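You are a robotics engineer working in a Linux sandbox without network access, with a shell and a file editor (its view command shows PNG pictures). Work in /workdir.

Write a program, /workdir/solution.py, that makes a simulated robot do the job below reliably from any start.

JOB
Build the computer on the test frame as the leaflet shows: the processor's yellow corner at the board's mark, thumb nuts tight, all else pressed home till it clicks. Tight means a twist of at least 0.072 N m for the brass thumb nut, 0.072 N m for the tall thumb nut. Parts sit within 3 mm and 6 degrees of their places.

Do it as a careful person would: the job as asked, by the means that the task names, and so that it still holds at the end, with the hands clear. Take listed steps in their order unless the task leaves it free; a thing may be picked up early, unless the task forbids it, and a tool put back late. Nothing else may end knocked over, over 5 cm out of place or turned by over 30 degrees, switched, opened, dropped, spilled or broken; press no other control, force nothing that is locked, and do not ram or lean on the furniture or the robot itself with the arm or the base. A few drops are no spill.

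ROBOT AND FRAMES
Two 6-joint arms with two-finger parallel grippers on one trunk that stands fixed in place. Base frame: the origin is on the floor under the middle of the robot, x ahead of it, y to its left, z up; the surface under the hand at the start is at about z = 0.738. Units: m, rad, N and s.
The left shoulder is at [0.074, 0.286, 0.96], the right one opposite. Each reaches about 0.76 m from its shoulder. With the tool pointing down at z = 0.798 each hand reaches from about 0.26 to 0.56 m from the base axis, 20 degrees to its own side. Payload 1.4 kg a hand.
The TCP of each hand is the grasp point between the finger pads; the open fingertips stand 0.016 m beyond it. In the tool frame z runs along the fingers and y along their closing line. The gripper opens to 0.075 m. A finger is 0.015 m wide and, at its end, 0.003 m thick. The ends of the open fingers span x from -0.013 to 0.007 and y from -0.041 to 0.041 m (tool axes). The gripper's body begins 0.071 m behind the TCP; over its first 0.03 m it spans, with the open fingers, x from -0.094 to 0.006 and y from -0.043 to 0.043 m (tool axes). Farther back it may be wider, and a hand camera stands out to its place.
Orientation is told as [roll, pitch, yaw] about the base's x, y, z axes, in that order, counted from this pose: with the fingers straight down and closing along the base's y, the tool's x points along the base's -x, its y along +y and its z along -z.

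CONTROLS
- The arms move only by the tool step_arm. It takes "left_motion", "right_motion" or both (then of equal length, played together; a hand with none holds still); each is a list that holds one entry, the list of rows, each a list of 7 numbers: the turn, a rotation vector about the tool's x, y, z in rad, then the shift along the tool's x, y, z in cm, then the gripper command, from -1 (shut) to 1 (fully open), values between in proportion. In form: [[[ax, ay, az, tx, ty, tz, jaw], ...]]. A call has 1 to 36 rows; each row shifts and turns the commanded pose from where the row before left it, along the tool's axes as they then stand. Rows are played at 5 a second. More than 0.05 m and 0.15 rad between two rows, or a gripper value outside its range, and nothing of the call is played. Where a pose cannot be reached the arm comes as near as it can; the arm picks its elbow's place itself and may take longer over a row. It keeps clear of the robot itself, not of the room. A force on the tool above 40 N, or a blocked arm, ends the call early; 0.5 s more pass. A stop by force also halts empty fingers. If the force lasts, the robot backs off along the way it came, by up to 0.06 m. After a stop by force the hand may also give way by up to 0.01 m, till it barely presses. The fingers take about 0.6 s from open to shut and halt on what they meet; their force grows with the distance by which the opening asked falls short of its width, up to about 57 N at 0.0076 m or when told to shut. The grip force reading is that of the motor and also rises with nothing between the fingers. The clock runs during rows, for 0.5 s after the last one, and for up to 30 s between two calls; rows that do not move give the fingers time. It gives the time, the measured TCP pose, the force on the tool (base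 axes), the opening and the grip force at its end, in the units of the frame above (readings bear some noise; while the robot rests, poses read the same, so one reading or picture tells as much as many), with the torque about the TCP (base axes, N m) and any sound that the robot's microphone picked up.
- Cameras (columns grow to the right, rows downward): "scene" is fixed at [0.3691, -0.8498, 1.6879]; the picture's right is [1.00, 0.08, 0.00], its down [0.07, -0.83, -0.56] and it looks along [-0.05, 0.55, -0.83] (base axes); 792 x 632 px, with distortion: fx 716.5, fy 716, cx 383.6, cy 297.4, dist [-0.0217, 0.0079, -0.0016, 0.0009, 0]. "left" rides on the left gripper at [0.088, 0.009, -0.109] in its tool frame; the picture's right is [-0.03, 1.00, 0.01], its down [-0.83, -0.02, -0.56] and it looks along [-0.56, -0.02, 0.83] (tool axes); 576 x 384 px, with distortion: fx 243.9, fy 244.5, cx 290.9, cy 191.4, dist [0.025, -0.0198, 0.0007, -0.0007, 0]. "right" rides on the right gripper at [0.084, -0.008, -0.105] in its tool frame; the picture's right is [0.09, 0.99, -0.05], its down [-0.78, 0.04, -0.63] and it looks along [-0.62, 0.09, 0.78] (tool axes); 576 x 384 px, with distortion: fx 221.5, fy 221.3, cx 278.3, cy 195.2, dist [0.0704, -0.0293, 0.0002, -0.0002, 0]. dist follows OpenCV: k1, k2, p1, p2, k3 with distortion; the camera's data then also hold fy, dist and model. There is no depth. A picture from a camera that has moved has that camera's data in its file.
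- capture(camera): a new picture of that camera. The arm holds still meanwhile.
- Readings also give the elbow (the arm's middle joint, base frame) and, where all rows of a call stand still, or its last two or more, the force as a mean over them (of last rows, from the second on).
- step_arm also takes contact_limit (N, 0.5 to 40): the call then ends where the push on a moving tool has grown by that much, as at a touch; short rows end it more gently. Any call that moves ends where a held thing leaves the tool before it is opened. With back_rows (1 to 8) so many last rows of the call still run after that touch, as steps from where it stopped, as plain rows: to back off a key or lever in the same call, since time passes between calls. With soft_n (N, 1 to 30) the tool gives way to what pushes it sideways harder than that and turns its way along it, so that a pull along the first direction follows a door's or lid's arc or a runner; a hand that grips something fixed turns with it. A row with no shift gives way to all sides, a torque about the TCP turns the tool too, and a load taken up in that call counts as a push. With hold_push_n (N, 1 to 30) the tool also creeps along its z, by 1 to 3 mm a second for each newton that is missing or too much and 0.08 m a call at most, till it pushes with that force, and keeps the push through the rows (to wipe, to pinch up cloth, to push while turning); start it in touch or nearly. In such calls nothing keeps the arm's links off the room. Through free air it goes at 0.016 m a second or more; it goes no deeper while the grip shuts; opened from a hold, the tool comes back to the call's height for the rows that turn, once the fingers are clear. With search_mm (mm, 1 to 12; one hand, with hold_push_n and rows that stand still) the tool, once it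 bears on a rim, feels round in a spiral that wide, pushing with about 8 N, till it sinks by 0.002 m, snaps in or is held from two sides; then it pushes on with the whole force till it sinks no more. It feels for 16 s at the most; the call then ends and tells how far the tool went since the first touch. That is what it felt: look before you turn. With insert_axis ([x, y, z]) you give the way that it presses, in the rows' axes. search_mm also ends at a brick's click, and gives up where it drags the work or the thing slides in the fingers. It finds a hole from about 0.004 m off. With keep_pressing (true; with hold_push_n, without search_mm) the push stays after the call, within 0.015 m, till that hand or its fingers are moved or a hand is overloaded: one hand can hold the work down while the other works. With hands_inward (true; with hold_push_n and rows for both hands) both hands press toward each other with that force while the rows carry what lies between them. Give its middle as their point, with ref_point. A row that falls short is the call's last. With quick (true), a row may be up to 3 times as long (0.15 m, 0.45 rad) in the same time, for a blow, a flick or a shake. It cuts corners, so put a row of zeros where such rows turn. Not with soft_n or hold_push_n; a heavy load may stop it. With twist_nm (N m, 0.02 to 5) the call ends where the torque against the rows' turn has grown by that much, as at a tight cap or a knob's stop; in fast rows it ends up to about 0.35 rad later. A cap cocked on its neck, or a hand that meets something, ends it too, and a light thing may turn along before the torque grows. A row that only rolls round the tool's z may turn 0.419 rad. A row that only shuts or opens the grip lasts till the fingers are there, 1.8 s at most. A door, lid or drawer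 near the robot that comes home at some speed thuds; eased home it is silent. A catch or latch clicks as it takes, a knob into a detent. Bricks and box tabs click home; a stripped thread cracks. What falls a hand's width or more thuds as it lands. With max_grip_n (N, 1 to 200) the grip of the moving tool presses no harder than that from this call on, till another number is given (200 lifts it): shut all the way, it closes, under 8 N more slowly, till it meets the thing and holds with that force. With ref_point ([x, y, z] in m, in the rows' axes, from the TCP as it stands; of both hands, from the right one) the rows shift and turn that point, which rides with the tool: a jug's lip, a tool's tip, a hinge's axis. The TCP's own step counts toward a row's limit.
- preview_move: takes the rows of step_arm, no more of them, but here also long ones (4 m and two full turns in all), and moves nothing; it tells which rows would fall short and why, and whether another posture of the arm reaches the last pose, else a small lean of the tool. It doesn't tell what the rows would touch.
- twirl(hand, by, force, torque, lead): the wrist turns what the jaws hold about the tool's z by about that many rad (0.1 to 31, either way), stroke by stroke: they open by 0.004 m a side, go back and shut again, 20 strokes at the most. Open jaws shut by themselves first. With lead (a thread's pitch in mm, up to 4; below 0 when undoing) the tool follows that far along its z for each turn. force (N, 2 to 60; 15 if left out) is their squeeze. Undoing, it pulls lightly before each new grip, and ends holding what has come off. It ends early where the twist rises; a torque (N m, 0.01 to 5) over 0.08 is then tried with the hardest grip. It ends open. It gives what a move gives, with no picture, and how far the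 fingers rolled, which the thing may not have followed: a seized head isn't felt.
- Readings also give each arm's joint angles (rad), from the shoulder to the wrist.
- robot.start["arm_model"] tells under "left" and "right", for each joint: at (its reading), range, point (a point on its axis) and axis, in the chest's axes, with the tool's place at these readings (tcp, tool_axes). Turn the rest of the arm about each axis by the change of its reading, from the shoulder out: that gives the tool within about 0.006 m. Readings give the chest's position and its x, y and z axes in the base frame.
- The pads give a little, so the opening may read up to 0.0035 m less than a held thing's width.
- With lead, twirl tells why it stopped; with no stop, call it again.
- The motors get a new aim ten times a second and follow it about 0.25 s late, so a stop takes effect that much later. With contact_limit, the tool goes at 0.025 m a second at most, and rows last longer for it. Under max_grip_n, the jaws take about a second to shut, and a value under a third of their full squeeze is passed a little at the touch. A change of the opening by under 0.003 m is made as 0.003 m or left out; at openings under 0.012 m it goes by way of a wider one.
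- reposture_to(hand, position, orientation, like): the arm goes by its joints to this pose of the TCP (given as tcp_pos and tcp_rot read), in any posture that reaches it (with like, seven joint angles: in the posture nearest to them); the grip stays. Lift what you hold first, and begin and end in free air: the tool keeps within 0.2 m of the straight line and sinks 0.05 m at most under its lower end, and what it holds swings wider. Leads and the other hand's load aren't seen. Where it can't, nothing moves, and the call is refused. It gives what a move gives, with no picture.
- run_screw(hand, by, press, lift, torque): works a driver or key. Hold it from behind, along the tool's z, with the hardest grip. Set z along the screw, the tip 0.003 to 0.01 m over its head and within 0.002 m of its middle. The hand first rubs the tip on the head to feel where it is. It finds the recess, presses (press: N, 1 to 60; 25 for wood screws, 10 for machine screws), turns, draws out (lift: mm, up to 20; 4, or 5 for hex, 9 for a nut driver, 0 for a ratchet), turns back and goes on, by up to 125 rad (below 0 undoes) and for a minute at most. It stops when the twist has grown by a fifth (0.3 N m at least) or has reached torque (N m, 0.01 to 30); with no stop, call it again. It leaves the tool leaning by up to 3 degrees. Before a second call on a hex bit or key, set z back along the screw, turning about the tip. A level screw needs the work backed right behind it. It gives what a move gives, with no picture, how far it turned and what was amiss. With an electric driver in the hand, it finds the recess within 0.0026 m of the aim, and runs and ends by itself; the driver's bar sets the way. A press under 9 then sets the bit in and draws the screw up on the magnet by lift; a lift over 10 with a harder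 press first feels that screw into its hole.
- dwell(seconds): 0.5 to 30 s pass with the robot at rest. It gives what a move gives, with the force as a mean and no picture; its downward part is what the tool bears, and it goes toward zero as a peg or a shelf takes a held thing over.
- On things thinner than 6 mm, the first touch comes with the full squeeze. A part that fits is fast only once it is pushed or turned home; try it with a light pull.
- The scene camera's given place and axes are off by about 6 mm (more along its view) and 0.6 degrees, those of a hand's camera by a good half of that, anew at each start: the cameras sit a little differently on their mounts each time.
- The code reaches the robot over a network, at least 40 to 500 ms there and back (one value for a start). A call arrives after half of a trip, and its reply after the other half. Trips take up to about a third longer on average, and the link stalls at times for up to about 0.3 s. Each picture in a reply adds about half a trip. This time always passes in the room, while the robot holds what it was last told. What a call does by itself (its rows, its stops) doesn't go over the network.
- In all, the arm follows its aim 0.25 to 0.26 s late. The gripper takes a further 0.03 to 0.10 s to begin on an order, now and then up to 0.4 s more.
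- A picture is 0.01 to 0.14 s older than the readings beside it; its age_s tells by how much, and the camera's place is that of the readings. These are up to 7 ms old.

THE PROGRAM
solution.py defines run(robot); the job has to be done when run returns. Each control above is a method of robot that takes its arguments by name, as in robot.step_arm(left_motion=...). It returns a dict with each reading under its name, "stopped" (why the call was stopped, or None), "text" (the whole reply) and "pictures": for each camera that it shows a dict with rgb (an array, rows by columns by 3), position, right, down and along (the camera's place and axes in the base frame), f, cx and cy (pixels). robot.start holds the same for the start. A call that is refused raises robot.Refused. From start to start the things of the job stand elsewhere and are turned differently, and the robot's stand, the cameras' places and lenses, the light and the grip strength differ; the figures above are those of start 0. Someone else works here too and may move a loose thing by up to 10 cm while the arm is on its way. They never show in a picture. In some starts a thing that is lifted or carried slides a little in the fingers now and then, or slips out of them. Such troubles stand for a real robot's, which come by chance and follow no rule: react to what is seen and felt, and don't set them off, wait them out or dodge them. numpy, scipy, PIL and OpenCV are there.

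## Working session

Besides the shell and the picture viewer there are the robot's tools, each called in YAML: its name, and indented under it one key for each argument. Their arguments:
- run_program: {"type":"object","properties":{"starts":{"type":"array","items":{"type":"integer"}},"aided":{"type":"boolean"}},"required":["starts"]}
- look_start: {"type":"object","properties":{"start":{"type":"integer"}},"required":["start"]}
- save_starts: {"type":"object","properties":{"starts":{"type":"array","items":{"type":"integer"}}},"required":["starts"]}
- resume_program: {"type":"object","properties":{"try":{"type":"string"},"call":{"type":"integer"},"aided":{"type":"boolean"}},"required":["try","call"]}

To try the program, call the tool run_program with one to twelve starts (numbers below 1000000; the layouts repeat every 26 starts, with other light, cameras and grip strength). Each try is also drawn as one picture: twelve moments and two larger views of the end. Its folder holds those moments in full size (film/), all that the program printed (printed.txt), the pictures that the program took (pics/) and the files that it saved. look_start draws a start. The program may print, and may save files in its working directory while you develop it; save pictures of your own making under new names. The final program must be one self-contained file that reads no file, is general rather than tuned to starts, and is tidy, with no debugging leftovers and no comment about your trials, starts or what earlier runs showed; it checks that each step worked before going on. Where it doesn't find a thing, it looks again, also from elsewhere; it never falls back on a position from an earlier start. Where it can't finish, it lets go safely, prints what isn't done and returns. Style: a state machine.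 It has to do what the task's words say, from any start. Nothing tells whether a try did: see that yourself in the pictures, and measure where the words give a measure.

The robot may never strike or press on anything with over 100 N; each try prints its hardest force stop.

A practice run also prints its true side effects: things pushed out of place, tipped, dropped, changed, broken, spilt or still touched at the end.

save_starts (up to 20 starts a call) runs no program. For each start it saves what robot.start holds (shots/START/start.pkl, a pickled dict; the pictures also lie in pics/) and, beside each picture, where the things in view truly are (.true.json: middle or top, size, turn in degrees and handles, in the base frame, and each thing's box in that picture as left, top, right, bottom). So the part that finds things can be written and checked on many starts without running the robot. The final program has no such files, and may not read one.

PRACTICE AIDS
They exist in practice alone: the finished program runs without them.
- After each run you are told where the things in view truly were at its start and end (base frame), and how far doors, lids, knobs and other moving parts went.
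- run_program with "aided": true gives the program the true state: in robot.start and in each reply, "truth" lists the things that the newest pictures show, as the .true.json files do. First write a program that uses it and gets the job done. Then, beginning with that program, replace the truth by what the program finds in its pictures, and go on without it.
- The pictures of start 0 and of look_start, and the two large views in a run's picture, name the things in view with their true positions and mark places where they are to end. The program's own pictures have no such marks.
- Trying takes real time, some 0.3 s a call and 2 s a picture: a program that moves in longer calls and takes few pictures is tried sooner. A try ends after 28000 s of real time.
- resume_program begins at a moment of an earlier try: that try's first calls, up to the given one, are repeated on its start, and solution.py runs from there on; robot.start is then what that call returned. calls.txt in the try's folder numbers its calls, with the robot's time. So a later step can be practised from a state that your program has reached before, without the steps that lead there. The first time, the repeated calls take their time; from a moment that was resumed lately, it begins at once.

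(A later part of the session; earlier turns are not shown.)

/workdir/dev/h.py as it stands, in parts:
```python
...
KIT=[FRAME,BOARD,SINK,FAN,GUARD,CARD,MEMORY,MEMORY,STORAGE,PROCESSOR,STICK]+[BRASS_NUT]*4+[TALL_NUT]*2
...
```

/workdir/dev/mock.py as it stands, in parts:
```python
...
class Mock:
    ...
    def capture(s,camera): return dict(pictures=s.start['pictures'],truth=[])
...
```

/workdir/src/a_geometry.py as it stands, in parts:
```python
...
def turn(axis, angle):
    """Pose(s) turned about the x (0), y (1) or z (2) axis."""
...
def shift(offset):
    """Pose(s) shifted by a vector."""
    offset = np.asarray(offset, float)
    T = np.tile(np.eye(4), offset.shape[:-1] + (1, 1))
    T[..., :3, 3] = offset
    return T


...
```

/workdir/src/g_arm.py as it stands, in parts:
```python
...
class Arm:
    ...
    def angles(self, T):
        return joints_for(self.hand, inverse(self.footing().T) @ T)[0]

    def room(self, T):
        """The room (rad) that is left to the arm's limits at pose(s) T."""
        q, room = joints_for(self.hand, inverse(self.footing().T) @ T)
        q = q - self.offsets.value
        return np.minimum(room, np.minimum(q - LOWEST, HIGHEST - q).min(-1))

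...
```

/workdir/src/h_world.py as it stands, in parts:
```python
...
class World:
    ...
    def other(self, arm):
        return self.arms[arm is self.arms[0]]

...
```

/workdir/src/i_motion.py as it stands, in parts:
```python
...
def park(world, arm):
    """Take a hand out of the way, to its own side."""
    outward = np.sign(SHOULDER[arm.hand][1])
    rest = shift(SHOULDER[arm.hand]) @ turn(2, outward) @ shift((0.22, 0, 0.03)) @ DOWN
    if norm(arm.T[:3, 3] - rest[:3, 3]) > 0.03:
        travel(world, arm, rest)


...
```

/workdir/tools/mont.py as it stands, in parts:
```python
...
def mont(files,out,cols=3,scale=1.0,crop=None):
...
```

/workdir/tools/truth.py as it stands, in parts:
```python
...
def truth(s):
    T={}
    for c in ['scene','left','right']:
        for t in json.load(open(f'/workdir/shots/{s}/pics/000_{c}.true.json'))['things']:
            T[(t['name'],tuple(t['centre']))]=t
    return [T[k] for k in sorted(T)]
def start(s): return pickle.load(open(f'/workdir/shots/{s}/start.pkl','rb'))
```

```bash
cd /workdir && cat src/i_motion.py src/j_transfer.py dev/h.py dev/core.py
```

```text
# ---------------------------------------------------------------------------------------------
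# Keeping clear of things, travelling, and choosing from where to look
# ---------------------------------------------------------------------------------------------

CHEST_BEAM = np.array([[-0.1, -0.45, 0.79], [0.17, 0.45, 0.85]])
FINGER_ROWS = [(14.7, -2.5, 5.4, 1.3, 1.3), (11, -5.3, 5.3, 1.5, 1.5), (6, -9, 5.2, 1.9, 1.9), (0, -13.7, 5, 2.3, 2.3),
               (-7, -19, 4.4, 3.2, 2.9), (-15, -26, 3.8, 4.3, 3.6), (-25, -38, 2, 7.5, 5.5), (-38, -54, 0, 11.5, 8)]
HAND_BLOCKS = np.array([[[-30, -45, -20], [8, 45, 16]], [[-98, -48, -210], [8, 48, -20]], [[8, -25, -140], [110, 25, -92]]]) * MM


def hand_balls(arm, opening):
    """Middles and radii of balls that cover a hand, in the tool's axes."""
    balls = [(x, side * (opening / MM / 2 + y), z, radius) for z, x0, x1, y, radius in FINGER_ROWS
             for x in np.linspace(x0, x1, 5) for side in (-1, 1)]
    balls += [(x, y, z, 15) for x in (-84, -58, -33, -8) for y in (-32, 0, 32) for z in (-60, -88) if y or z < -70]
    balls += [(-44, 0, z, 40) for z in (-120, -155, -190)]
    camera = arm.mount.T[:3, 3] / MM + (6, 0, -8)
    balls += [(*camera, 20), (*(camera - (30, 0, 5)), 12), (*(camera - (60, 0, 10)), 12)]
    return np.array(balls) * MM


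def part_balls(shape):
    """Points all over the underside and the top of a part's bounding box."""
    counts = np.ceil((shape.high - shape.low) / 0.02).astype(int) + 1
    axes = [np.linspace(*span) for span in zip(shape.low, shape.high, counts)]
    return np.array([(*point, 0) for point in itertools.product(*axes)])


class Clutter:
    """The table and sets of blocks, each set with its pose."""

    def __init__(self, level, groups):
        self.level, self.groups = level, groups

    @classmethod
    def around(cls, world, arm=None, but=()):
        """All that is in the way of an arm; given none, the other hand is left out."""
        groups = [(np.eye(4), CHEST_BEAM[None])]
        groups += [(thing.T, thing.shape.blocks) for thing in world.known(but) if thing.parent is not arm]
        if arm:
            other = world.other(arm)
            forearm = other.footing().T @ link_poses(other.hand, other.q)[2]
            groups += [(other.T, HAND_BLOCKS + [[-0.02], [0.02]]), (forearm, np.array([[[-0.07, -0.08, -0.05], [0.32, 0.08, 0.13]]]))]
        return cls(world.level, groups)

    def gap(self, poses, balls, enough=0.03):
        """For each pose, the least distance of balls that ride on it from the clutter."""
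        middles = apply(poses, balls[:, :3])
        radii = np.broadcast_to(balls[:, 3], middles.shape[:-1])
        gaps = np.minimum(middles[..., 2] - self.level - radii, enough)
        for T, blocks in self.groups:
            local = (middles - T[:3, 3]) @ T[:3, :3]
            near = np.maximum(blocks[:, 0].min(0) - local, local - blocks[:, 1].max(0)).max(-1) - radii < gaps
            points, least = local[near], np.inf
            for low, high in blocks if len(points) else ():
                outside = np.maximum(low - points, points - high)
                least = np.minimum(least, norm(np.maximum(outside, 0)) + np.minimum(outside.max(-1), 0))
            gaps[near] = np.minimum(gaps[near], least - radii[near])
        return gaps.min(-1)


def load_balls(world, arm):
    balls, held = hand_balls(arm, arm.opening), world.held_by(arm)
    if held:
        points = part_balls(held.shape)
        balls = np.vstack([balls, np.c_[apply(held.pose.T, points[:, :3]), points[:, 3]]])
    return balls


def lifted(arm, T, height):
    """T raised to a height, and drawn toward the shoulder as far as the arm's reach makes necessary."""
    inward = unit((SHOULDER[arm.hand] - T[:3, 3]) * (1, 1, 0))
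    for share, back in itertools.product((1, 0.6, 0.3), (0, 0.02, 0.04, 0.07, -0.03)):
        above = shift(share * max(height - T[2, 3], 0) * UP + back * inward) @ T
        if arm.room(above) > 0.04:
            return above
    return T


def travel(world, arm, goal):
    """Take the hand to a pose by the lowest way that is clear."""
    clutter, balls, start = Clutter.around(world, arm), load_balls(world, arm), arm.T
    ends = clutter.gap(np.array([start, goal]), balls)
    best, best_gap = None, -np.inf
    for height in world.level + np.array([0, 0.1, 0.14, 0.19, 0.25, 0.32]):
        up, over = lifted(arm, start, height), lifted(arm, goal, height)
        across = arm.pose_at(np.linspace(arm.angles(up), arm.angles(over), 24))
        length = norm(np.diff(apply(across, balls[:, :3]), axis=0)).sum(0).max()
        spare = clutter.gap(across, balls).min() - min(0.025, ends.min() - 0.004 + 0.1 * length)
        if spare > best_gap:
            best, best_gap = (up, over), spare
        if spare >= 0:
            break
    if best_gap < -0.022:
        raise Setback(f"no clear way for the {arm.hand} hand")
    up, over = best
    eased = arm.pose_at(arm.angles(over) + np.clip(arm.angles(up) - arm.angles(over), -0.03, 0.03))
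    arm.follow([*straight(start, up, 0.025), up, eased, *straight(over, goal, 0.025), goal])


def park(world, arm):
    """Take a hand out of the way, to its own side."""
    outward = np.sign(SHOULDER[arm.hand][1])
    rest = shift(SHOULDER[arm.hand]) @ turn(2, outward) @ shift((0.22, 0, 0.03)) @ DOWN
    if norm(arm.T[:3, 3] - rest[:3, 3]) > 0.03:
        travel(world, arm, rest)


def make_way(world, arm, goal):
    """Park the other hand if it is anywhere near this one's way to a pose."""
    other = world.other(arm)
    way = arm.pose_at(np.linspace(arm.angles(arm.T), arm.angles(goal), 8))[:, :2, 3]
    reaching = np.linspace(SHOULDER[other.hand], other.T[:3, 3], 8)[:, :2]
    if norm(way[:, None] - reaching).min() < 0.27:
        park(world, other)


def go(world, arm, goal):
    make_way(world, arm, goal)
    travel(world, arm, goal)


def vantage(world, arm, point, distance, preference):
    """The best pose from which a hand's camera has a point in clear view, and its cost.

    preference gives the cost of each direction of view."""
    leans = turn(1, -np.arange(-30, 61, 15) * DEG)[:, None] @ turn(0, np.array([0, -0.4, 0.4]))
    hands = (yaws(24)[:, None] @ leans.reshape(-1, 4, 4) @ DOWN).reshape(-1, 4, 4)
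    cameras = hands @ arm.mount.T
    directions = cameras[:, :3, :3] @ unit(np.array([0, -0.33, 1]))
    stretches = np.array([1, 1.2, 1.45, 1.75, 2.1])[:, None]
    poses = shift(point - cameras[:, :3, 3] - distance * stretches[..., None] * directions) @ hands
    way = abs(arm.angles(poses) - arm.q) @ np.array([0.3, 0.1, 0.1, 0.1, 0.3, 0.1])
    costs = np.where(arm.room(poses) > 0.1, preference(directions) + 2 * (stretches - 1) + way, np.inf).ravel()
    poses, order = poses.reshape(-1, 4, 4), np.argsort(costs)[:np.isfinite(costs).sum()]
    clutter, balls = Clutter.around(world), load_balls(world, arm)
    for batch in np.array_split(order, len(order) // 50 + 1):
        for k in batch[clutter.gap(poses[batch], balls) > 0.022]:
            yield poses[k], costs[k]


# ---------------------------------------------------------------------------------------------
# Choosing hand and grasp, and where to set a part down when one grasp cannot do it all
# ---------------------------------------------------------------------------------------------

STAND_OFF = 0.035


def gape(world, grasp):
    """How far the jaws open to pass over a part."""
    return min(grasp.width * world.size + 0.009, FULL_OPENING)


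def backed_off(poses, distance=STAND_OFF):
    """Where a hand comes from to take hold, and goes to after letting go: back along the fingers, and up."""
    return shift(distance * unit(UP - poses[..., :3, 2])) @ poses


class Grips:
    """The cost of holding a part with each arm and grasp, for any poses of the part."""

    def __init__(self, world, thing, grasps):
        self.world, self.grasps = world, grasps
        self.tools = np.array([grasp.tool(world.size) for grasp in grasps])
        self.openings = np.array([gape(world, grasp) for grasp in grasps])
        self.clutter = Clutter.around(world, but=[thing])
        itself = Clutter(-np.inf, [(np.eye(4), thing.shape.blocks)])
        self.own = np.array([[grasp.cost if itself.gap(tool, hand_balls(arm, opening)) > 0 else np.inf
                              for grasp, tool, opening in zip(grasps, self.tools, self.openings)] for arm in world.arms])

    def by_reach(self, poses):
        """Costs indexed by pose, arm and grasp."""
        hands = poses[..., None, :, :] @ self.tools
        room = np.stack([np.minimum(arm.room(hands), arm.room(raised(hands, 0.03))) for arm in self.world.arms], -2)
        lean, slant = angle_from_up(-hands[..., :3, 2]), abs(hands[..., 2, 1])
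        awkward = np.where((lean < 1.25) & (slant < 0.3), lean ** 2 + 8 * slant, np.inf)[..., None, :]
        return np.where(room > 0.04, self.own + awkward + 10 * np.maximum(0.25 - room, 0), np.inf)

    def by_clearance(self, poses, costs):
        """These costs, raised where the hand comes close to other things."""
        costs = costs.copy()
        for (a, arm), opening in itertools.product(enumerate(self.world.arms), np.unique(self.openings)):
            p, g = np.nonzero(np.isfinite(costs[:, a]) & (self.openings == opening))
            hands, balls = poses[p] @ self.tools[g], hand_balls(arm, opening)
            balls[:, 3] += 0.03 * np.maximum(-balls[:, 2], 0)
            gap = self.clutter.gap(np.array([hands, backed_off(hands, 0.02)]), balls, 0.003).min(0)
            costs[p, a, g] += np.where(gap > -0.001, 400 * (0.003 - gap), np.inf)
        return costs

    def at(self, poses):
        return self.by_clearance(poses, self.by_reach(poses))


class Leg:
    """One pick and place: turned is the way round in which the part is taken, goal the pose in which it is left."""

    def __init__(self, arm, grasp, turned, goal, final, cost):
        self.arm, self.grasp, self.turned, self.goal, self.final, self.cost = arm, grasp, turned, goal, final, cost
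"""harness for physics experiments on the final layers"""
import os; os.environ['OMP_NUM_THREADS']='1';os.environ['OPENBLAS_NUM_THREADS']='1'
import sys; sys.path[:0]=['/workdir/dev','/workdir/tools']
import core, pickle, traceback, time
from core import *
from mfit import overlay
cv2.setNumThreads(1)
KIT=[FRAME,BOARD,SINK,FAN,GUARD,CARD,MEMORY,MEMORY,STORAGE,PROCESSOR,STICK]+[BRASS_NUT]*4+[TALL_NUT]*2
def seed(w,TT):
    f=[t for t in TT if t['name']=='test frame'][0]; w.scale.value[0]=f['size'][0]/.21; w.table.T=shift((0,0,f['foot_top_z'][0]))
    P=w.belief.P; P[w.scale.rows,w.scale.rows]=.004**2; P[w.table.rows,w.table.rows]*=.01
    for t in TT:
        th=next((x for x in w.things if x.kind.name in t['name'] and not x.parent),None)
        if th is None: continue
        R=turn(2,t['yaw']*DEG)@(ON_X_FACES[0] if t['tilt']>45 else np.eye(4))
        if th.kind is CARD: R=turn(2,t['yaw']*DEG)@ON_X_FACES[0]
        T=shift(np.array(t['centre'])-R[:3,:3]@th.shape.middle)@R; T[2,3]+=t['foot_top_z'][0]-apply(T,th.shape.corners)[:,2].min()
        th.attach(w.table,w.table.placed()@(inverse(w.table.T)@T)); k=4 if th.kind is CARD else .05 if th.shape.radius>.1 else .5
        th.pose.loosen(th.play(shift(th.middle),(k,k,1),(.7,.7,.3)))
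class H:
    def __init__(s,robot):
        s.robot=robot; s.w=World(robot,KIT); s.L,s.R=s.w.arms; seed(s.w,robot.start['truth']); s.n=0
    def t(s,kind,i=0): return s.w.of_kind(kind)[i]
    def see(s,arm,things=None,tag='',show=(),quiet=False):
        if arm is None: return
        v=s.w.look(arm); out=[]
        for t in (s.w.known() if things is None else things):
            r=s.w.track(v,t)
            if r is not None: f,sur,miss=s.w.last; out.append(f'{t.kind.name[:6]} {"ok" if r else "NO"} q{f.quality:.2f} s{sur:.0f}'+(f' {(miss*1e3).round(1)}' if things else ''))
        s.n+=1
        if not quiet: print(f'  see#{s.n}',tag,arm.hand,'; '.join(out))
        im=cv2.resize(v.rgb[:,:,::-1].clip(0,255),None,fx=2,fy=2,interpolation=cv2.INTER_CUBIC); im=(255*(im.clip(0,255)/255)**.75).astype(np.uint8); cv2.imwrite(f'r{s.n:03d}.jpg',im)
        for t in (s.w.known() if things is None else things):
            T=s.w.seen_from(v,t.placed()).T; o=Outline(v,t.shape,T,s.w.bodies(v,[t]),2,900)
            if len(o.points):
                for u,k in zip(o.pixels,o.pull(T,.8)[1]): cv2.circle(im,tuple(((u*2+.5)*16).astype(int)),8,(255,255,0) if k>.4 else (255,0,255),-1,cv2.LINE_AA,4)
        cv2.imwrite(f'o{s.n:03d}.jpg',im); return v
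    def calib(s,arm,points,n=2,d=.24):
        used=[]
        for p in points:
            for k in range(n):
                pref=lambda D:2*np.maximum(D[:,2]+.75,0)*4+sum(np.exp(-norm(D-u)**2/.3)*2 for u in used[-4:])
                T,c=next(vantage(s.w,arm,p,d,pref)); go(s.w,arm,T); used.append(unit(p-(T@arm.mount.T)[:3,3]))
                v=s.see(arm,quiet=True); s.w.see_fingers(v)
    def truth(s,name):
        for t in s.robot.capture(camera='scene')['truth']:
            if name in t['name']: print('TRUTH',{k:v for k,v in t.items() if k not in('box','size')})
    def say(s,a,tag,T=None):
        r=a.reply; X=a.T
        extra=[l for l in a.heard.replace('chest axes','\nchest').split('\n') if l and not l.startswith(('left_','right_','clock','chest','left joints','right joints'))]; a.heard=''
        print(tag,'t%.0f'%r['clock'],(X[:3,3]*1e3).round(1) if T is None else 'err %s %s'%(((X[:3,3]-T[:3,3])*1e3).round(1),(to_twist(inverse(T)@X)[:3]*1e3).round(0)),'F',r[a.hand+'_force'],'op %.1f'%(a.opening*1e3),extra or '')
def wrap(fn):
    def run(robot):
        e=H(robot)
        try: fn(e)
        except Exception: traceback.print_exc(file=sys.stdout)
        print('\n'*2000)
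    return run
def best_leg(e,th,goals,arms=(0,1)):
    G=Grips(e.w,th,th.kind.grasps); A=G.at(th.T@th.kind.turns); B=G.at(goals)
    C=A.min(0)+B.min(0); C[[a for a in (0,1) if a not in arms]]=np.inf; a,g=np.unravel_index(C.argmin(),C.shape)
    print('leg',th.kind.name,a,'lean %.0f'%(G.grasps[g].lean/DEG),'w',G.grasps[g].width,'cost',A.min(0)[a,g].round(2),B.min(0)[a,g].round(2)); assert np.isfinite(C.min())
    return Leg(e.w.arms[a],G.grasps[g],th.kind.turns[A[:,a,g].argmin()],goals[B[:,a,g].argmin()],True,C.min())
def xpick(e,th,leg,lift=.03):
    w,a=e.w,leg.arm; th.relabel(leg.turned); hand=lambda:th.T@leg.grasp.tool(w.size)
    a.jaws=gape(w,leg.grasp); go(w,a,backed_off(hand(),.045)); v=e.see(a,[th],'hover'); w.see_fingers(v)
    a.line(backed_off(hand(),.025)); e.see(a,[th],'near')
    a.line(hand(),.008); e.say(a,'down',hand()); a.settle(hand(),1e-3,3); e.say(a,'settled',hand()); e.see(a,[th],'at')
    a.grip(0,th.kind.squeeze); e.say(a,'gripped',hand())
    th.attach(a,covariance=th.play(a.T@shift((0,0,.01)),(2,8,3),(1,2,1)))
    # between the jaws
    rel=th.pose.placed()@leg.grasp.tool(w.size); tw=to_twist(rel.T); w.belief.update(rel.J[[0,2,4]],-tw[[0,2,4]],np.diag([1/.015**2,1/.015**2,1/.0004**2]))
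    e.see(a,[th],'held')
    if lift: a.line(raised(a.T,lift),.008); e.say(a,'lifted'); e.see(a,[th],'lifted'); print('in hand',(to_twist(th.pose.T@leg.grasp.tool(w.size))*1e3).round(1))
def rel(th,S):
    return (to_twist(inverse(S)@th.T)*1e3).round(1)
def xhover(e,th,base,seat,heights,watch=None):
    w,a=e.w,th.parent; hand=lambda h:raised(base.T@seat,h)@inverse(th.pose.T); watch=watch or [base]
    for k,h in enumerate(heights):
        if k==0 and h>.015: go(w,a,hand(h))
        else: a.line(hand(h),.006); a.settle(hand(h))
        e.see(a,[*watch,th],'hover'); print('   rel',rel(th,base.T@seat))
    return hand
def xpush(e,th,base,seat,F,n=3,tag='push',see=True,watch=None):
    a=th.parent; S=base.T@seat; h=(inverse(S)@th.T)[2,3]; T=raised(S,h)@inverse(th.pose.T)
    a.exert([T]*n,[-UP*F*k for k in np.linspace(.5,1,n)],S[:3,3]); e.say(a,f'{tag} {F}N rel {rel(th,S)}')
    if see: e.see(a,[*(watch or [base]),th],tag); print('   rel',rel(th,base.T@seat))
def helper(e,a,point,d=.2):
    b=e.w.other(a); own=unit(point-a.camera().T[:3,3]); cl=Clutter.around(e.w,b)
    for T,c in vantage(e.w,b,point,d,lambda D:3*abs(D@own)+4*abs(D[:,2]+.55)):
        if cl.gap(T,hand_balls(b,b.opening))>.025: travel(e.w,b,T); return b
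def save(e,name='world.pkl'):
    for a in e.w.arms: a.robot=None; a.reply={k:v for k,v in a.reply.items() if k!='pictures'}
    e.w.last=None; pickle.dump(e.w,open(name,'wb'))
    for a in e.w.arms: a.robot=e.robot
def wrap(fn,src=None):
    def run(robot):
        if src:
            e=H.__new__(H); e.robot=robot; e.n=0; e.w=pickle.load(open(f'/workdir/runs/{src}','rb')); e.L,e.R=e.w.arms
            K={k.name:k for k in vars(core).values() if isinstance(k,Kind)}
            for t in e.w.things: t.kind=K[t.kind.name]
            for a in e.w.arms:
                a.robot=robot
                if type(robot).__name__=='Mock': robot.T[a.hand]=a.command
        else: e=H(robot)
        try: fn(e)
        except Exception: traceback.print_exc(file=sys.stdout)
        save(e); print('\n'*2500)
    return run
def resume(src): return lambda fn: wrap(fn,src)
def xboard(e):
    w=e.w; F,B=e.t(FRAME),e.t(BOARD)
    e.calib(e.R,[F.middle,e.t(FAN).middle,e.t(SINK).middle],2)
    e.calib(e.L,[B.middle,F.middle],3)
    seat=w.sized((0,0,25.2)).T
    leg=best_leg(e,B,(F.T@seat)[None]); xpick(e,B,leg,.05); a=leg.arm
    hand=xhover(e,B,F,seat,[.03,.016,.014])
    a.line(hand(-.002),.002,free=False); xpush(e,B,F,seat,5)
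    a.grip(gape(w,leg.grasp)); B.attach(F,F.placed()@seat,spread(.2,.5)); a.line(backed_off(a.T)); e.see(a,[F,B]); e.truth('mainboard')
import glob as _g
for _f in sorted(_g.glob('/workdir/src/[a-z]_*.py')):
    exec(compile(open(_f).read(),_f,'exec'))
np.set_printoptions(precision=4,suppress=True,linewidth=170)
```

```bash
cd /workdir && cat src/a_geometry.py src/b_solids.py; cat tools/o.sh tools/last.sh dev/mock.py; cat solution.py; ls runs
```

```text
import copy
import itertools

import cv2
import numpy as np
from scipy.spatial.transform import Rotation

# ---------------------------------------------------------------------------------------------
# Poses
# ---------------------------------------------------------------------------------------------

MM = 1e-3
DEG = np.pi / 180
UP = np.array([0.0, 0.0, 1.0])


def turn(axis, angle):
    """Pose(s) turned about the x (0), y (1) or z (2) axis."""
    angle = np.asarray(angle, float)
    T = np.tile(np.eye(4), angle.shape + (1, 1))
    i, j = (axis + 1) % 3, (axis + 2) % 3
    T[..., i, i] = T[..., j, j] = np.cos(angle)
    T[..., j, i] = np.sin(angle)
    T[..., i, j] = -T[..., j, i]
    return T


def shift(offset):
    """Pose(s) shifted by a vector."""
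    offset = np.asarray(offset, float)
    T = np.tile(np.eye(4), offset.shape[:-1] + (1, 1))
    T[..., :3, 3] = offset
    return T


def pose(axes, place):
    T = shift(place)
    T[..., :3, :3] = axes
    return T


def inverse(T):
    axes = np.swapaxes(T[..., :3, :3], -1, -2)
    return pose(axes, -(axes @ T[..., :3, 3:])[..., 0])


def apply(T, points):
    """Points (n x 3) carried by pose(s) T."""
    return points @ np.swapaxes(T[..., :3, :3], -1, -2) + T[..., None, :3, 3]


def from_twist(twist):
    """Pose from a rotation vector followed by a shift."""
    return pose(cv2.Rodrigues(np.array(twist[:3], float))[0], twist[3:])


def to_twist(T):
    return np.concatenate([Rotation.from_matrix(T[..., :3, :3]).as_rotvec(), T[..., :3, 3]], -1)


def skew(v):
    return np.array([[0, -v[2], v[1]], [v[2], 0, -v[0]], [-v[1], v[0], 0]])


def adjoint(T):
    """Matrix that takes a small twist in T's own axes to the axes in which T is given."""
    A = np.zeros((6, 6))
    A[:3, :3] = A[3:, 3:] = T[:3, :3]
    A[3:, :3] = skew(T[:3, 3]) @ T[:3, :3]
    return A


def norm(v):
    return np.sqrt(np.sum(np.square(v), -1))


def unit(v):
    return v / np.maximum(norm(v), 1e-12)[..., None]


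def between(A, B, shares):
    """Poses on the straight way from A to B."""
    twist = to_twist(inverse(A) @ B)
    return np.array([A @ from_twist(twist * share) for share in shares])


def straight(A, B, step):
    """Poses after A up to B, no more than a step apart."""
    twist = to_twist(inverse(A) @ B)
    count = int(max(norm(twist[3:]), 0.2 * norm(twist[:3])) / step) + 1
    return between(A, B, np.arange(1, count + 1) / count)


def raised(T, height):
    return shift(UP * height) @ T


def yaws(count):
    return turn(2, np.arange(count) * 2 * np.pi / count)


def angle_from_up(direction):
    return np.arccos(np.clip(direction[..., 2], -1, 1))


# ---------------------------------------------------------------------------------------------
# Shapes made of convex solids, and what a ray meets on them
# ---------------------------------------------------------------------------------------------

# Material: log brightness against the table, log red/green, log blue/green; then their spreads.
PALETTE = {
    "table": (0.0, 0.18, -0.35, 0.30, 0.04, 0.06),
    "green": (-0.65, -0.85, -0.35, 0.35, 0.35, 0.12),
    "black": (-1.30, 0.00, 0.00, 0.45, 0.08, 0.12),
    "slate": (-0.75, -0.03, 0.10, 0.35, 0.08, 0.10),
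    "white": (0.10, 0.02, 0.00, 0.30, 0.07, 0.09),
    "grey": (-0.15, 0.00, 0.04, 0.30, 0.07, 0.09),
    "steel": (-0.20, 0.02, -0.03, 0.55, 0.10, 0.14),
    "mirror": (-0.45, -0.10, -0.20, 0.55, 0.35, 0.20),
    "yellow": (0.00, 0.28, -1.10, 0.35, 0.10, 0.35),
    "gold": (-0.10, 0.28, -1.00, 0.45, 0.12, 0.35),
    "orange": (-0.40, 0.70, -0.70, 0.45, 0.25, 0.30),
    "blades": (-0.90, 0.45, -0.40, 0.55, 0.40, 0.40),
    "brass": (-0.40, 0.35, -1.20, 0.50, 0.13, 0.40),
    "copper": (-0.50, 0.80, -0.60, 0.60, 0.30, 0.30),
    "red": (-0.70, 0.85, -0.10, 0.35, 0.25, 0.12),
    "blue": (-0.55, -0.45, 0.50, 0.35, 0.25, 0.18),
    "shade": (-0.90, 0.15, -0.25, 0.45, 0.10, 0.20),
    "finger": (-1.00, 0.03, -0.05, 0.40, 0.08, 0.12),
}
MATERIAL = {name: k for k, name in enumerate(PALETTE)}


class Solid:
    """Convex body between two rings of corners (mm)."""

    def __init__(self, lower, upper, material, smooth=False):
        self.corners = np.vstack([lower, upper]) * MM
        self.material, self.smooth = material, smooth

    def faces(self):
        n = len(self.corners) // 2
        sides = [[k, (k + 1) % n, n + (k + 1) % n, n + k] for k in range(n)]
        return sides + [list(range(n)), list(range(n, 2 * n))]

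    def edges(self):
        """Rows of two corners, the two faces that meet there, and whether the edge is sharp."""
        n = len(self.corners) // 2
        for k in range(n):
            yield k, (k + 1) % n, k, n, True
            yield n + k, n + (k + 1) % n, k, n + 1, True
            yield k, n + k, k, (k - 1) % n, not self.smooth


def prism(outline, z, material):
    rings = [[(x, y, level) for x, y in outline] for level in z]
    return Solid(*rings, material)


def box(x, y, z, material):
    """Each of x, y and z is a range, or a half size about zero."""
    x, y, z = ((-v, v) if np.isscalar(v) else v for v in (x, y, z))
    return prism([(x[0], y[0]), (x[1], y[0]), (x[1], y[1]), (x[0], y[1])], z, material)


def rod(x, y, radius, z, material, sides=12):
    """Upright cylinder, or a cone where two radii are given."""
    angles = np.arange(sides) * 2 * np.pi / sides
    rings = [[(x + r * np.cos(a), y + r * np.sin(a), level) for a in angles]
             for r, level in zip(np.broadcast_to(radius, 2), z)]
    return Solid(*rings, material, smooth=True)


def about(middle, half):
    return middle - half, middle + half


def film(level, layer=1):
    """Height range of a mark that is printed on a surface."""
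    return level, level + 0.015 * layer


class Shape:
    """The faces and edges of several solids, laid out for casting many rays at once."""

    def __init__(self, solids):
        planes, owner, ends, sides, sharp = [], [], [], [], []
        for number, solid in enumerate(solids):
            first, middle = len(planes), solid.corners.mean(0)
            for face in solid.faces():
                ring = solid.corners[face]
                normal = unit(np.cross(ring - ring[0], np.roll(ring, -1, 0) - ring[0]).sum(0))
                normal *= np.sign(normal @ (ring.mean(0) - middle))
                planes.append([*normal, normal @ ring.mean(0)])
                owner.append(number)
            for a, b, one, other, is_sharp in solid.edges():
                ends.append(solid.corners[[a, b]])
                sides.append([first + one, first + other])
                sharp.append(is_sharp)
        self.normals, self.offsets = np.array(planes)[:, :3], np.array(planes)[:, 3]
        self.owner = np.array(owner)
        self.material = np.array([MATERIAL[s.material] for s in solids])[self.owner]
        self.ends, self.sides, self.sharp = np.array(ends), np.array(sides), np.array(sharp)
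        self.corners = np.vstack([s.corners for s in solids])
        self.low, self.high = self.corners.min(0), self.corners.max(0)
        self.middle = (self.low + self.high) / 2
        self.radius = norm(self.corners - self.middle).max()
        blocks = np.array([[s.corners.min(0), s.corners.max(0)] for s in solids])
        self.blocks = blocks[np.ptp(blocks, axis=1).min(1) > 0.3 * MM]

    def scaled(self, factor):
        other = copy.copy(self)
        for name in ("offsets", "ends", "corners", "low", "high", "middle", "radius", "blocks"):
            setattr(other, name, getattr(self, name) * factor)
        return other

    def cast(self, eye, rays):
        """Nearness (1 / distance in ray lengths, 0 for a miss) and number of the face each ray meets."""
        room = self.offsets - self.normals @ eye
        front = room < 0
        count = self.owner[-1] + 1
        usable = (np.bincount(self.owner[front], minlength=count) > 0)[self.owner]
        scaled = (self.normals / np.where(abs(room) < 1e-9, 1e-9, room)[:, None]).astype(np.float32)
        rays = rays.astype(np.float32)
        fronts, backs = np.flatnonzero(front), np.flatnonzero(~front & usable)
        if not len(fronts) or not len(rays):
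            return np.zeros(len(rays)), np.zeros(len(rays), int)
        groups = [np.flatnonzero(np.diff(self.owner[f], prepend=-1)) for f in (fronts, backs)]
        crossing = rays @ scaled[fronts].T
        enter = np.minimum.reduceat(crossing, groups[0], axis=1)
        leave = np.maximum.reduceat(rays @ scaled[backs].T, groups[1], axis=1)
        enter[enter <= np.maximum(leave, 0)] = 0
        nearest = self.owner[fronts[groups[0]]][enter.argmax(1)]
        crossing[self.owner[fronts] != nearest[:, None]] = np.inf
        return enter.max(1), fronts[crossing.argmin(1)]
#!/bin/bash
# o.sh start cols scale names...
d=$(ls -d /workdir/runs/*_start$1 | tail -1); c=$2; s=$3; shift 3
python - "$d" $c $s "$@" <<'P'
import sys; sys.path.insert(0,'/workdir/tools')
from mont import *
import os
d,c,s,*N=sys.argv[1:]
mont([f'{d}/{n[0]}{int(n[1:]):03d}.jpg' for n in N],'/workdir/v/a.png',int(c),float(s),eval(os.environ.get('CROP','None')))
P
#!/bin/bash
d=$(ls -d /workdir/runs/*${1:+_start$1} | tail -1); echo $d; grep -v '^$' $d/printed.txt | sed 's/  */ /g; s/\[ /[/g' | cut -c1-${2:-260}
"""kinematic stand-in for the robot: catches Python errors before a real try"""
import sys; sys.path[:0]=['/workdir/dev','/workdir/tools','/workdir']
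from h import *
from truth import truth,start
class Mock:
    class Refused(Exception): pass
    def __init__(s,n):
        s.start=dict(start(n)); s.start['truth']=truth(n); s.r=dict(s.start); s.r['text']=''; s.r['stopped']=None; s.calls=0
        s.T={h:pose(Rotation.from_euler('xyz',s.r[h+'_tcp_rot']).as_matrix(),s.r[h+'_tcp_pos'])@DOWN for h in SHOULDER}; s.width=lambda h:.012
    def reply(s,h):
        s.calls+=1; q,room=joints_for(h,s.T[h]); s.r[h+'_joint angles']=np.insert(q*JOINT_SIGNS[h]+JOINT_ZEROS,2,0); return dict(s.r)
    def step_arm(s,**k):
        h='left' if 'left_motion' in k else 'right'
        for r in k[h+'_motion'][0]:
            assert norm(np.array(r[:3]))<.42 and norm(np.array(r[3:6]))<5; s.T[h]=s.T[h]@from_twist(np.r_[r[:3],np.array(r[3:6])/100]); s.r['clock']+=.2
        s.r['clock']+=.8; s.r[h+'_opening']=(r[6]+1)/2*.075 or s.width(h); return s.reply(h)
    def reposture_to(s,hand,position,orientation,like): s.T[hand]=pose(Rotation.from_euler('xyz',orientation).as_matrix(),position)@DOWN; return s.reply(hand)
    def twirl(s,hand,**k): return s.reply(hand)
    def capture(s,camera): return dict(pictures=s.start['pictures'],truth=[])
if __name__=='__main__':
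    os.makedirs('/tmp/mock',exist_ok=True); os.chdir('/tmp/mock')
    World.learn=lambda *a:None
    real=World.track; n=[0]
    def track(s,v,t,*a,**k):
        n[0]+=1
        if n[0]<30: real(s,v,t,*a,**k)
    World.track=track
    import solution; solution.run(Mock(int(sys.argv[1])))
import sys; sys.path[:0]=['/workdir/dev','/workdir/tools']
from h import *
@resume('021_start0/world.pkl')
def run(e):
    w=e.w; F,B=e.t(FRAME),e.t(BOARD); N=e.t(BRASS_NUT,0); a=e.R
    g=Grasp((0,0,14.5),'y',12.8,MIDWAY,0,0,0); H=N.T@N.kind.turns@g.tool(w.size); k=abs(a.angles(H)[:,5]).argmin()
    print('off',(inverse(a.T)@N.T@shift(g.point))[:3,3]*1e3,a.opening); e.see(a,[B]); a.grip(.03); a.line(raised(a.T,.03)); a.resync(); e.say(a,'resync')
    P=lambda t:N.T@N.kind.turns[k]@turn(2,t)@g.tool(w.size)
    def tr():
        T=e.robot.capture(camera='right')['truth']; t=[t for t in T if 'brass' in t['name'] and t['tilt']<45]
        return t[0]['yaw'] if t else 0
    go(w,a,raised(P(-.8),.03)); e.see(a,[B]); a.jaws=.021; a.line(P(-.8),.008); a.settle(P(-.8)); a.grip(0,57); y0=tr()
    a.follow(P(np.linspace(-.8,.8,14)),False); print('loosened',(tr()-y0)%360)
    for sq,n in((20,26),(57,14)):
        a.grip(.021); a.line(P(.8)); a.settle(P(.8)); a.grip(0,sq); out=[]
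        for t in .8-.1*np.arange(1,n+1):
            a.follow([P(t)],False); lag=(joints_for(a.hand,a.command)[0]-a.q-a.bias)*STIFFNESS; J=jacobian(a.hand,a.q)
            f=np.linalg.solve(J[[2,3,4]][:,3:].T,lag[3:]); out.append(f'{(tr()-y0+180)%360-180:.0f}:{-lag[5]:.2f}/{f[0]:.2f}/{a.reply["right_ft_torque"][2]}/{a.opening*1e3:.1f}'+('CRACK' if 'crack' in a.reply['text'] else ''))
        print(' '.join(out)); e.say(a,f'sq{sq}',P(t))
003_start5
004_start5
005_start23
006_start23
007_start23
007_start5
008_start0
008_start23
008_start6
009_start0
009_start23
009_start6
010_start0
011_start0
012_start0
013_start0
014_start0
015_start0
016_start0
017_start0
018_start0
019_start0
020_start0
021_start0
022_start0
```

View /workdir/start0/pics/000_scene.png

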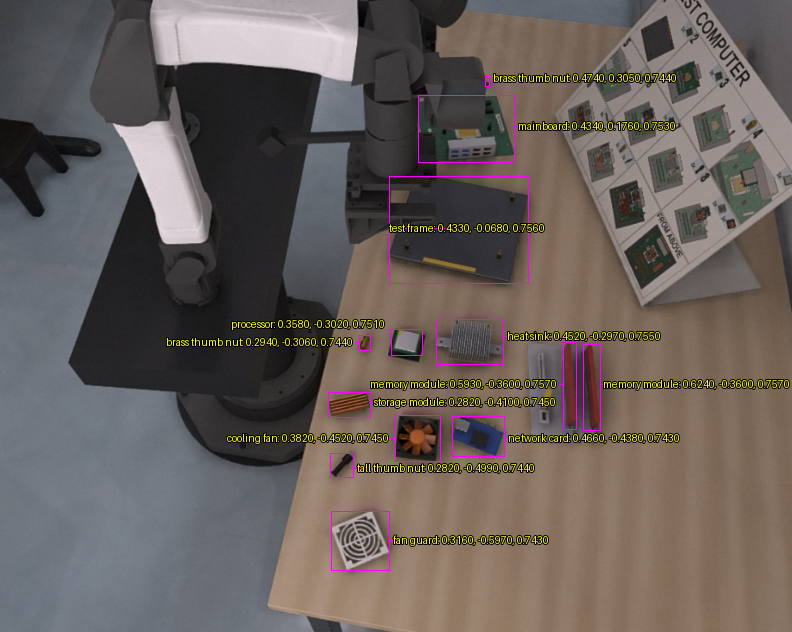

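```bash
cd /workdir && ls runs/016_start0 | head -50 | tr '\n' ' '; cat tools/mont.py; python - <<'P'
import sys; sys.path.insert(0,'tools')
from mont import *
mont([f'runs/016_start0/o{n:03d}.jpg' for n in (1,3,5,8)],'v/a.png',2,.55,None)
P
grep -v '^$' runs/016_start0/printed.txt | cut -c1-200 | head -40
```

```text
calls.txt film film.png o001.jpg o002.jpg o003.jpg o004.jpg o005.jpg o006.jpg o007.jpg o008.jpg o009.jpg o010.jpg o011.jpg o012.jpg o013.jpg o014.jpg o015.jpg o016.jpg o017.jpg o018.jpg o019.jpg o020.jpg o021.jpg o022.jpg o023.jpg o024.jpg o025.jpg o026.jpg o027.jpg o028.jpg o029.jpg o030.jpg pics printed.txt r001.jpg r002.jpg r003.jpg r004.jpg r005.jpg r006.jpg r007.jpg r008.jpg r009.jpg r010.jpg r011.jpg r012.jpg r013.jpg r014.jpg r015.jpg import sys,cv2,numpy as np
def mont(files,out,cols=3,scale=1.0,crop=None):
    ims=[]
    for f in files:
        im=cv2.imread(f) if isinstance(f,str) else f
        if crop: im=im[crop[1]:crop[3],crop[0]:crop[2]]
        if scale!=1: im=cv2.resize(im,None,fx=scale,fy=scale,interpolation=cv2.INTER_CUBIC if scale>1 else cv2.INTER_AREA)
        ims.append(im)
    h=max(i.shape[0] for i in ims);w=max(i.shape[1] for i in ims)
    rows=(len(ims)+cols-1)//cols
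    M=np.zeros((rows*h,cols*w,3),np.uint8)
    for k,i in enumerate(ims):
        M[k//cols*h:k//cols*h+i.shape[0],k%cols*w:k%cols*w+i.shape[1]]=i
    cv2.imwrite(out,M)
if __name__=='__main__':
    mont(sys.argv[4:],sys.argv[1],int(sys.argv[2]),float(sys.argv[3]))
leg mainboard 0 lean 30 w 0.021500000000000002 cost 0.28 0.28
  see#13 hover left mainbo ok q0.58 s8 [-2.1  2.4  1.4  1.3 -1.   0.7]
  see#14 near left mainbo ok q0.57 s5 [-0.5  1.9  3.2 -0.7 -0.6 -0. ]
down t72 err [-0.8 -1.3  0.5] [0. 5. 3.] F [-4.2, 1.3, 2.2] op 29.2 
settled t73 err [ 0.4  0.6 -0.2] [-3. -2. -8.] F [1.1, 0.3, 0.8] op 29.2 
  see#15 at left mainbo ok q0.64 s3 [-1.5  0.2 -2.7  0.6  0.5 -0.1]
gripped t75 err [1.2 0.8 0.1] [ -1.  -3. -11.] F [0.8, 0.6, 0.3] op 20.4 
  see#16 held left mainbo ok q0.65 s1 [-3.9  2.  -6.9 -0.7 -0.5  0.4]
lifted t77 [437.7 111.2 801.9] F [-0.2, -1.2, -6.6] op 20.4 
  see#17 lifted left mainbo ok q0.62 s1 [ 0.9 -0.3  0.3  0.  -0.  -0. ]
in hand [ 0.5  1.   4.8  1.   0.2 -0.7]
  see#18 hover left test f NO q0.24 s3 [-0.5 -6.   3.9 -0.6 -1.5 -1. ]; mainbo ok q0.62 s8 [ 1.3  0.5  1.1  0.1 -0.   0. ]
   rel [ -9.5 -28.9   2.2   7.1  -2.4  17.7]
  see#19 hover left test f NO q0.14 s10 [-5.7  6.6 10.9 -1.9 -1.6  0.8]; mainbo ok q0.62 s7 [-0.1  0.7  1.1  0.1 -0.  -0. ]
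   rel [ 9.3  6.3  4.1 -1.6  2.4 18.8]
  see#20 hover left test f NO q0.25 s27 [ 9.7  6.2  7.6 -1.4 -1.3  1.1]; mainbo ok q0.61 s8 [0.8 0.6 1.3 0.1 0.  0. ]
   rel [ 0.   0.1 -0.  -0.   0.  13.3]
push 5N rel [ 1.7  2.4  0.7 -0.6  1.1  1.4] t98 [ 417.7 -137.6  786.2] F [-1.7, 4.8, 4.2] op 20.4 
  see#21 push left test f NO q0.28 s25 [-8.4 15.4  5.9 -0.7  0.3  2.7]; mainbo ok q0.60 s5 [-0.6  0.2  1.9  0.1 -0.  -0. ]
   rel [ 1.6  2.5  1.1 -0.6  1.1  1.4]
  see#22  left test f NO q0.35 s13 [ 5.8 12.  10.6 -1.9 -0.3 -0.6]; mainbo ok q0.63 s5 [-0.3  1.3  6.9 -0.8 -0.2  1.6]
TRUTH {'name': 'mainboard', 'centre': [0.432, -0.069, 0.778], 'yaw': 169.0, 'tilt': 0, 'foot_top_z': [0.763, 0.793]}
=====
leg brass thumb nut 1 lean -50 w 0.0128 cost 1.87 0.96
[0.0737 0.0737 0.0015]
  see#23 hover right brass  ok q0.79 s1 [13.1 -3.4 13.5  0.3  0.9 -0.8]
  see#24 near right brass  ok q0.77 s2 [ 13.6  -5.7 -23.8   1.   -0.    0.5]
down t119 err [ 0.  -0.2 -0.3] [2. 2. 3.] F [-1.1, -2.2, 1.9] op 21.2 
settled t119 err [ 0.  -0.2 -0.3] [2. 2. 3.] F [-1.1, -2.2, 1.9] op 21.2 
  see#25 at right brass  ok q0.72 s5 [  3.1 -26.1   0.8  -0.3  -0.7   0.1]
gripped t120 err [0.1 2.8 2. ] [ 0. -9. -1.] F [-1.3, -1.7, 2.0] op 11.2 
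  see#26 held right brass  ok q0.77 s26 [-44.8 271.6 -31.3  -4.2  -0.7   0.1]
lifted t122 [320.5  57.  785.1] F [-1.1, -3.5, -2.4] op 11.2 
  see#27 lifted right brass  ok q0.78 s17 [-20.4 216.2  26.2  -3.8  -0.4  -1.8]
in hand [ -5.  104.2  -4.9   2.8   0.1  -0.8]
  see#28 hover right mainbo ok q0.73 s7 [ 4.  -7.2 -4.1  0.8  1.7 -0.5]; brass  ok q0.73 s7 [ 20.4 129.3   0.3  -2.2   0.4  -0.7]
   rel [-5.  35.5 -0.7 -0.5  0.5 28.7]
  see#29 hover right mainbo ok q0.71 s26 [-1.2  1.8 -1.1 -0.9 -0.8  1.8]; brass  ok q0.74 s6 [ 12.2 110.    5.7  -1.8   0.1  -1.6]
   rel [ 7.1 23.4  1.6  0.   1.4 14.9]
  see#30 hover right mainbo ok q0.71 s9 [ 6.1 -2.2  1.5  0.5  0.5 -0.7]; brass  ok q0.73 s4 [16.2 79.4 -1.7 -1.3  0.2 -1.6]
```

View /workdir/v/a.png

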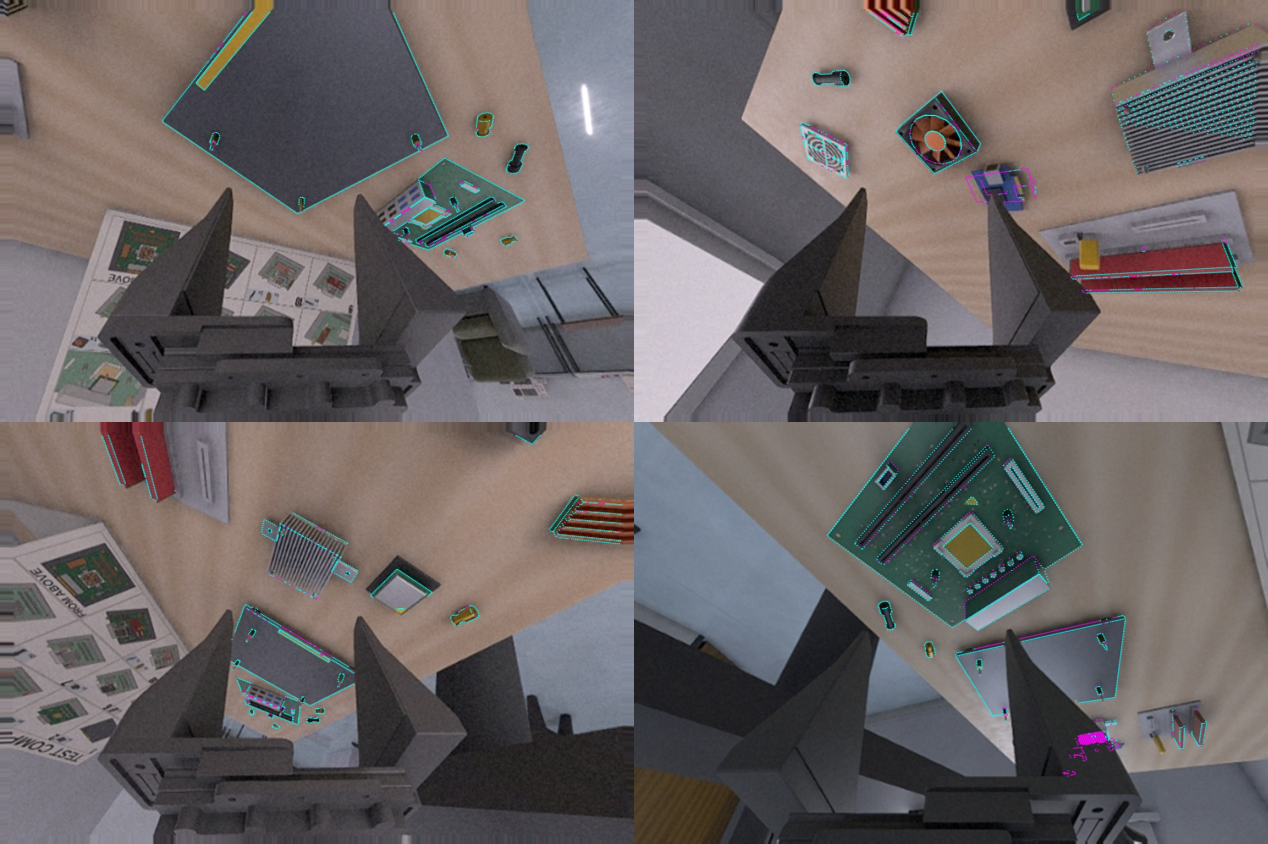

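```bash
cd /workdir && cat tools/truth.py tools/plot.py; python - <<'P'
import sys; sys.path[:0]=['dev','tools']
from core import *
from truth import truth,start
im=np.full((500,900,3),255,np.uint8); P=lambda x,y:(int(450-y*500),int(480-x*500))
names=set()
for s in range(26):
    for t in truth(s):
        names.add(t['name']); c={'test frame':(0,0,0),'mainboard':(0,160,0),'brass thumb nut':(0,160,220),'tall thumb nut':(0,100,220)}.get(t['name'],(220,80,0))
        cv2.circle(im,P(*t['centre'][:2]),5 if t['size'][0]>.15 else 2,c,-1)
    st=start(s)
    for h in SHOULDER: cv2.drawMarker(im,P(*st[h+'_tcp_pos'][:2]),(255,0,255),0,6)
    print(s,[ (np.round(st[h+'_tcp_pos'],2).tolist()) for h in SHOULDER]) if s<4 else 0
for h in SHOULDER:
    for r in(.3,.5,.7): cv2.circle(im,P(*SHOULDER[h][:2]),int(r*500),(180,180,180))
cv2.imwrite('v/a.png',im); print(names)
print(min(start(s)[h+'_tcp_pos'][2] for s in range(26) for h in SHOULDER))
P
```

```text
import json,pickle
def truth(s):
    T={}
    for c in ['scene','left','right']:
        for t in json.load(open(f'/workdir/shots/{s}/pics/000_{c}.true.json'))['things']:
            T[(t['name'],tuple(t['centre']))]=t
    return [T[k] for k in sorted(T)]
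def start(s): return pickle.load(open(f'/workdir/shots/{s}/start.pkl','rb'))
import numpy as np, cv2
COL=[(200,0,0),(0,0,220),(0,150,0),(0,140,220),(160,0,160),(120,120,0)]
def plot(ys,lo=None,hi=None,w=1500,h=150,x=None,line=True,title=''):
    ys=[np.asarray(y,float) for y in ys]; lo=min(y.min() for y in ys) if lo is None else lo; hi=max(y.max() for y in ys) if hi is None else hi
    im=np.full((h,w,3),255,np.uint8); Y=lambda v:(h-1-(np.asarray(v)-lo)/(hi-lo)*(h-1)).astype(int)
    st=10**np.floor(np.log10((hi-lo)/2))
    for g in np.arange(np.ceil(lo/st)*st,hi,st): cv2.line(im,(0,int(Y(g))),(w,int(Y(g))),(120,)*3 if abs(g)<1e-9 else (225,)*3)
    for y,c in zip(ys,COL):
        xx=np.arange(len(y)) if x is None else np.asarray(x); X=((xx-xx.min())/(np.ptp(xx)+1e-12)*(w-10)+5).astype(int); P=np.c_[X,Y(y)].astype(np.int32)
        if line: cv2.polylines(im,[P],False,c,1,cv2.LINE_AA)
        for p in P: cv2.circle(im,tuple(map(int,p)),1,c,-1)
    cv2.putText(im,f'{title} [{lo:.3g},{hi:.3g}] grid {st:g}',(5,12),0,.4,(0,0,0)); cv2.line(im,(0,h-1),(w,h-1),(0,0,0)); return im
0 [[0.27, 0.04, 0.96], [0.29, -0.27, 1.01]]
1 [[0.27, 0.06, 0.97], [0.29, -0.17, 1.0]]
2 [[0.3, 0.14, 0.97], [0.3, -0.14, 1.0]]
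3 [[0.27, 0.06, 0.96], [0.32, -0.23, 0.96]]
{'network card', 'tall thumb nut', 'brass thumb nut', 'processor', 'memory module', 'cooling fan', 'storage module', 'test frame', 'heat sink', 'fan guard', 'mainboard'}
0.9506
```

View /workdir/v/a.png

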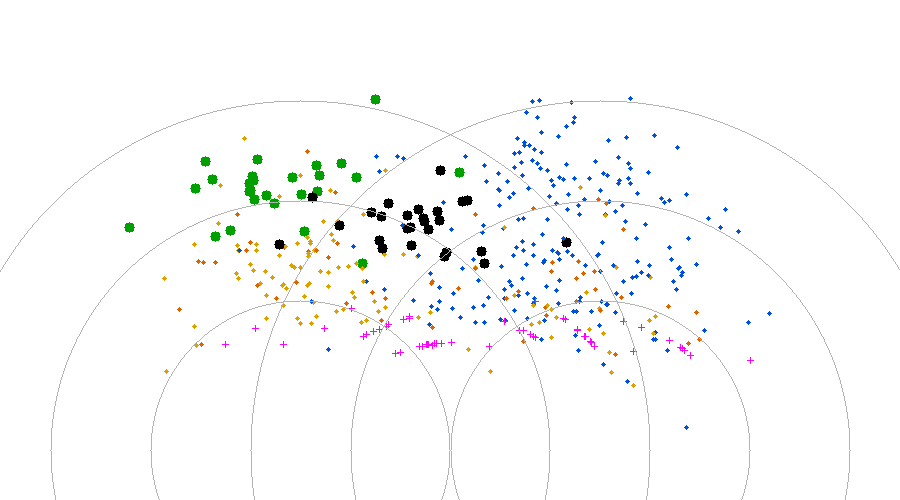

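```bash
cd /workdir && cat > solution.py <<'P'
import sys; sys.path[:0]=['/workdir/dev','/workdir/tools']
from h import *
SURVEY = [(65, 0.30, 0, 0, 0), (50, 0.38, 25, 0, -20), (20, 0.38, 25, 10, 20), (25, 0.28, -10, -15, -30), (-15, 0.30, 0, 15, 30),
          (-15, 0.39, 25, -10, -20), (-45, 0.39, 25, 0, 15), (-55, 0.30, 0, 0, 0)]
def run(robot):
    t0=time.time(); w=World(robot,KIT); log=[]; TT={}
    park(w,w.arms[1])
    for a in w.arms:
        out=np.sign(SHOULDER[a.hand][1])
        for az,r,lean,side,roll in SURVEY:
            T=shift(SHOULDER[a.hand])@turn(2,out*az*DEG)@shift((r,0,0.0))@turn(1,-lean*DEG)@turn(0,side*DEG)@turn(2,roll*DEG)@DOWN
            assert a.room(T)>.05,(az,a.room(T),a.angles(T))
            go(w,a,T); rep=robot.capture(camera=a.hand); log.append((a.hand,a.q,a.side,a.opening,w.other(a).q,rep['pictures'][a.hand]))
            for t in rep['truth']: TT[t['name'],tuple(t['centre'])]=t
    pickle.dump((log,list(TT.values()),{k:v for k,v in robot.start.items()}),open('survey.pkl','wb')); print(time.time()-t0,len(TT),'\n'*2500)
P
python dev/mock.py 0 | grep -v '^$'; df -h /workdir | tail -1; du -sh runs
```

```text
0.13969659805297852 0 
/dev/vda        252G  2.4G   79G   3% /
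748M	runs
```

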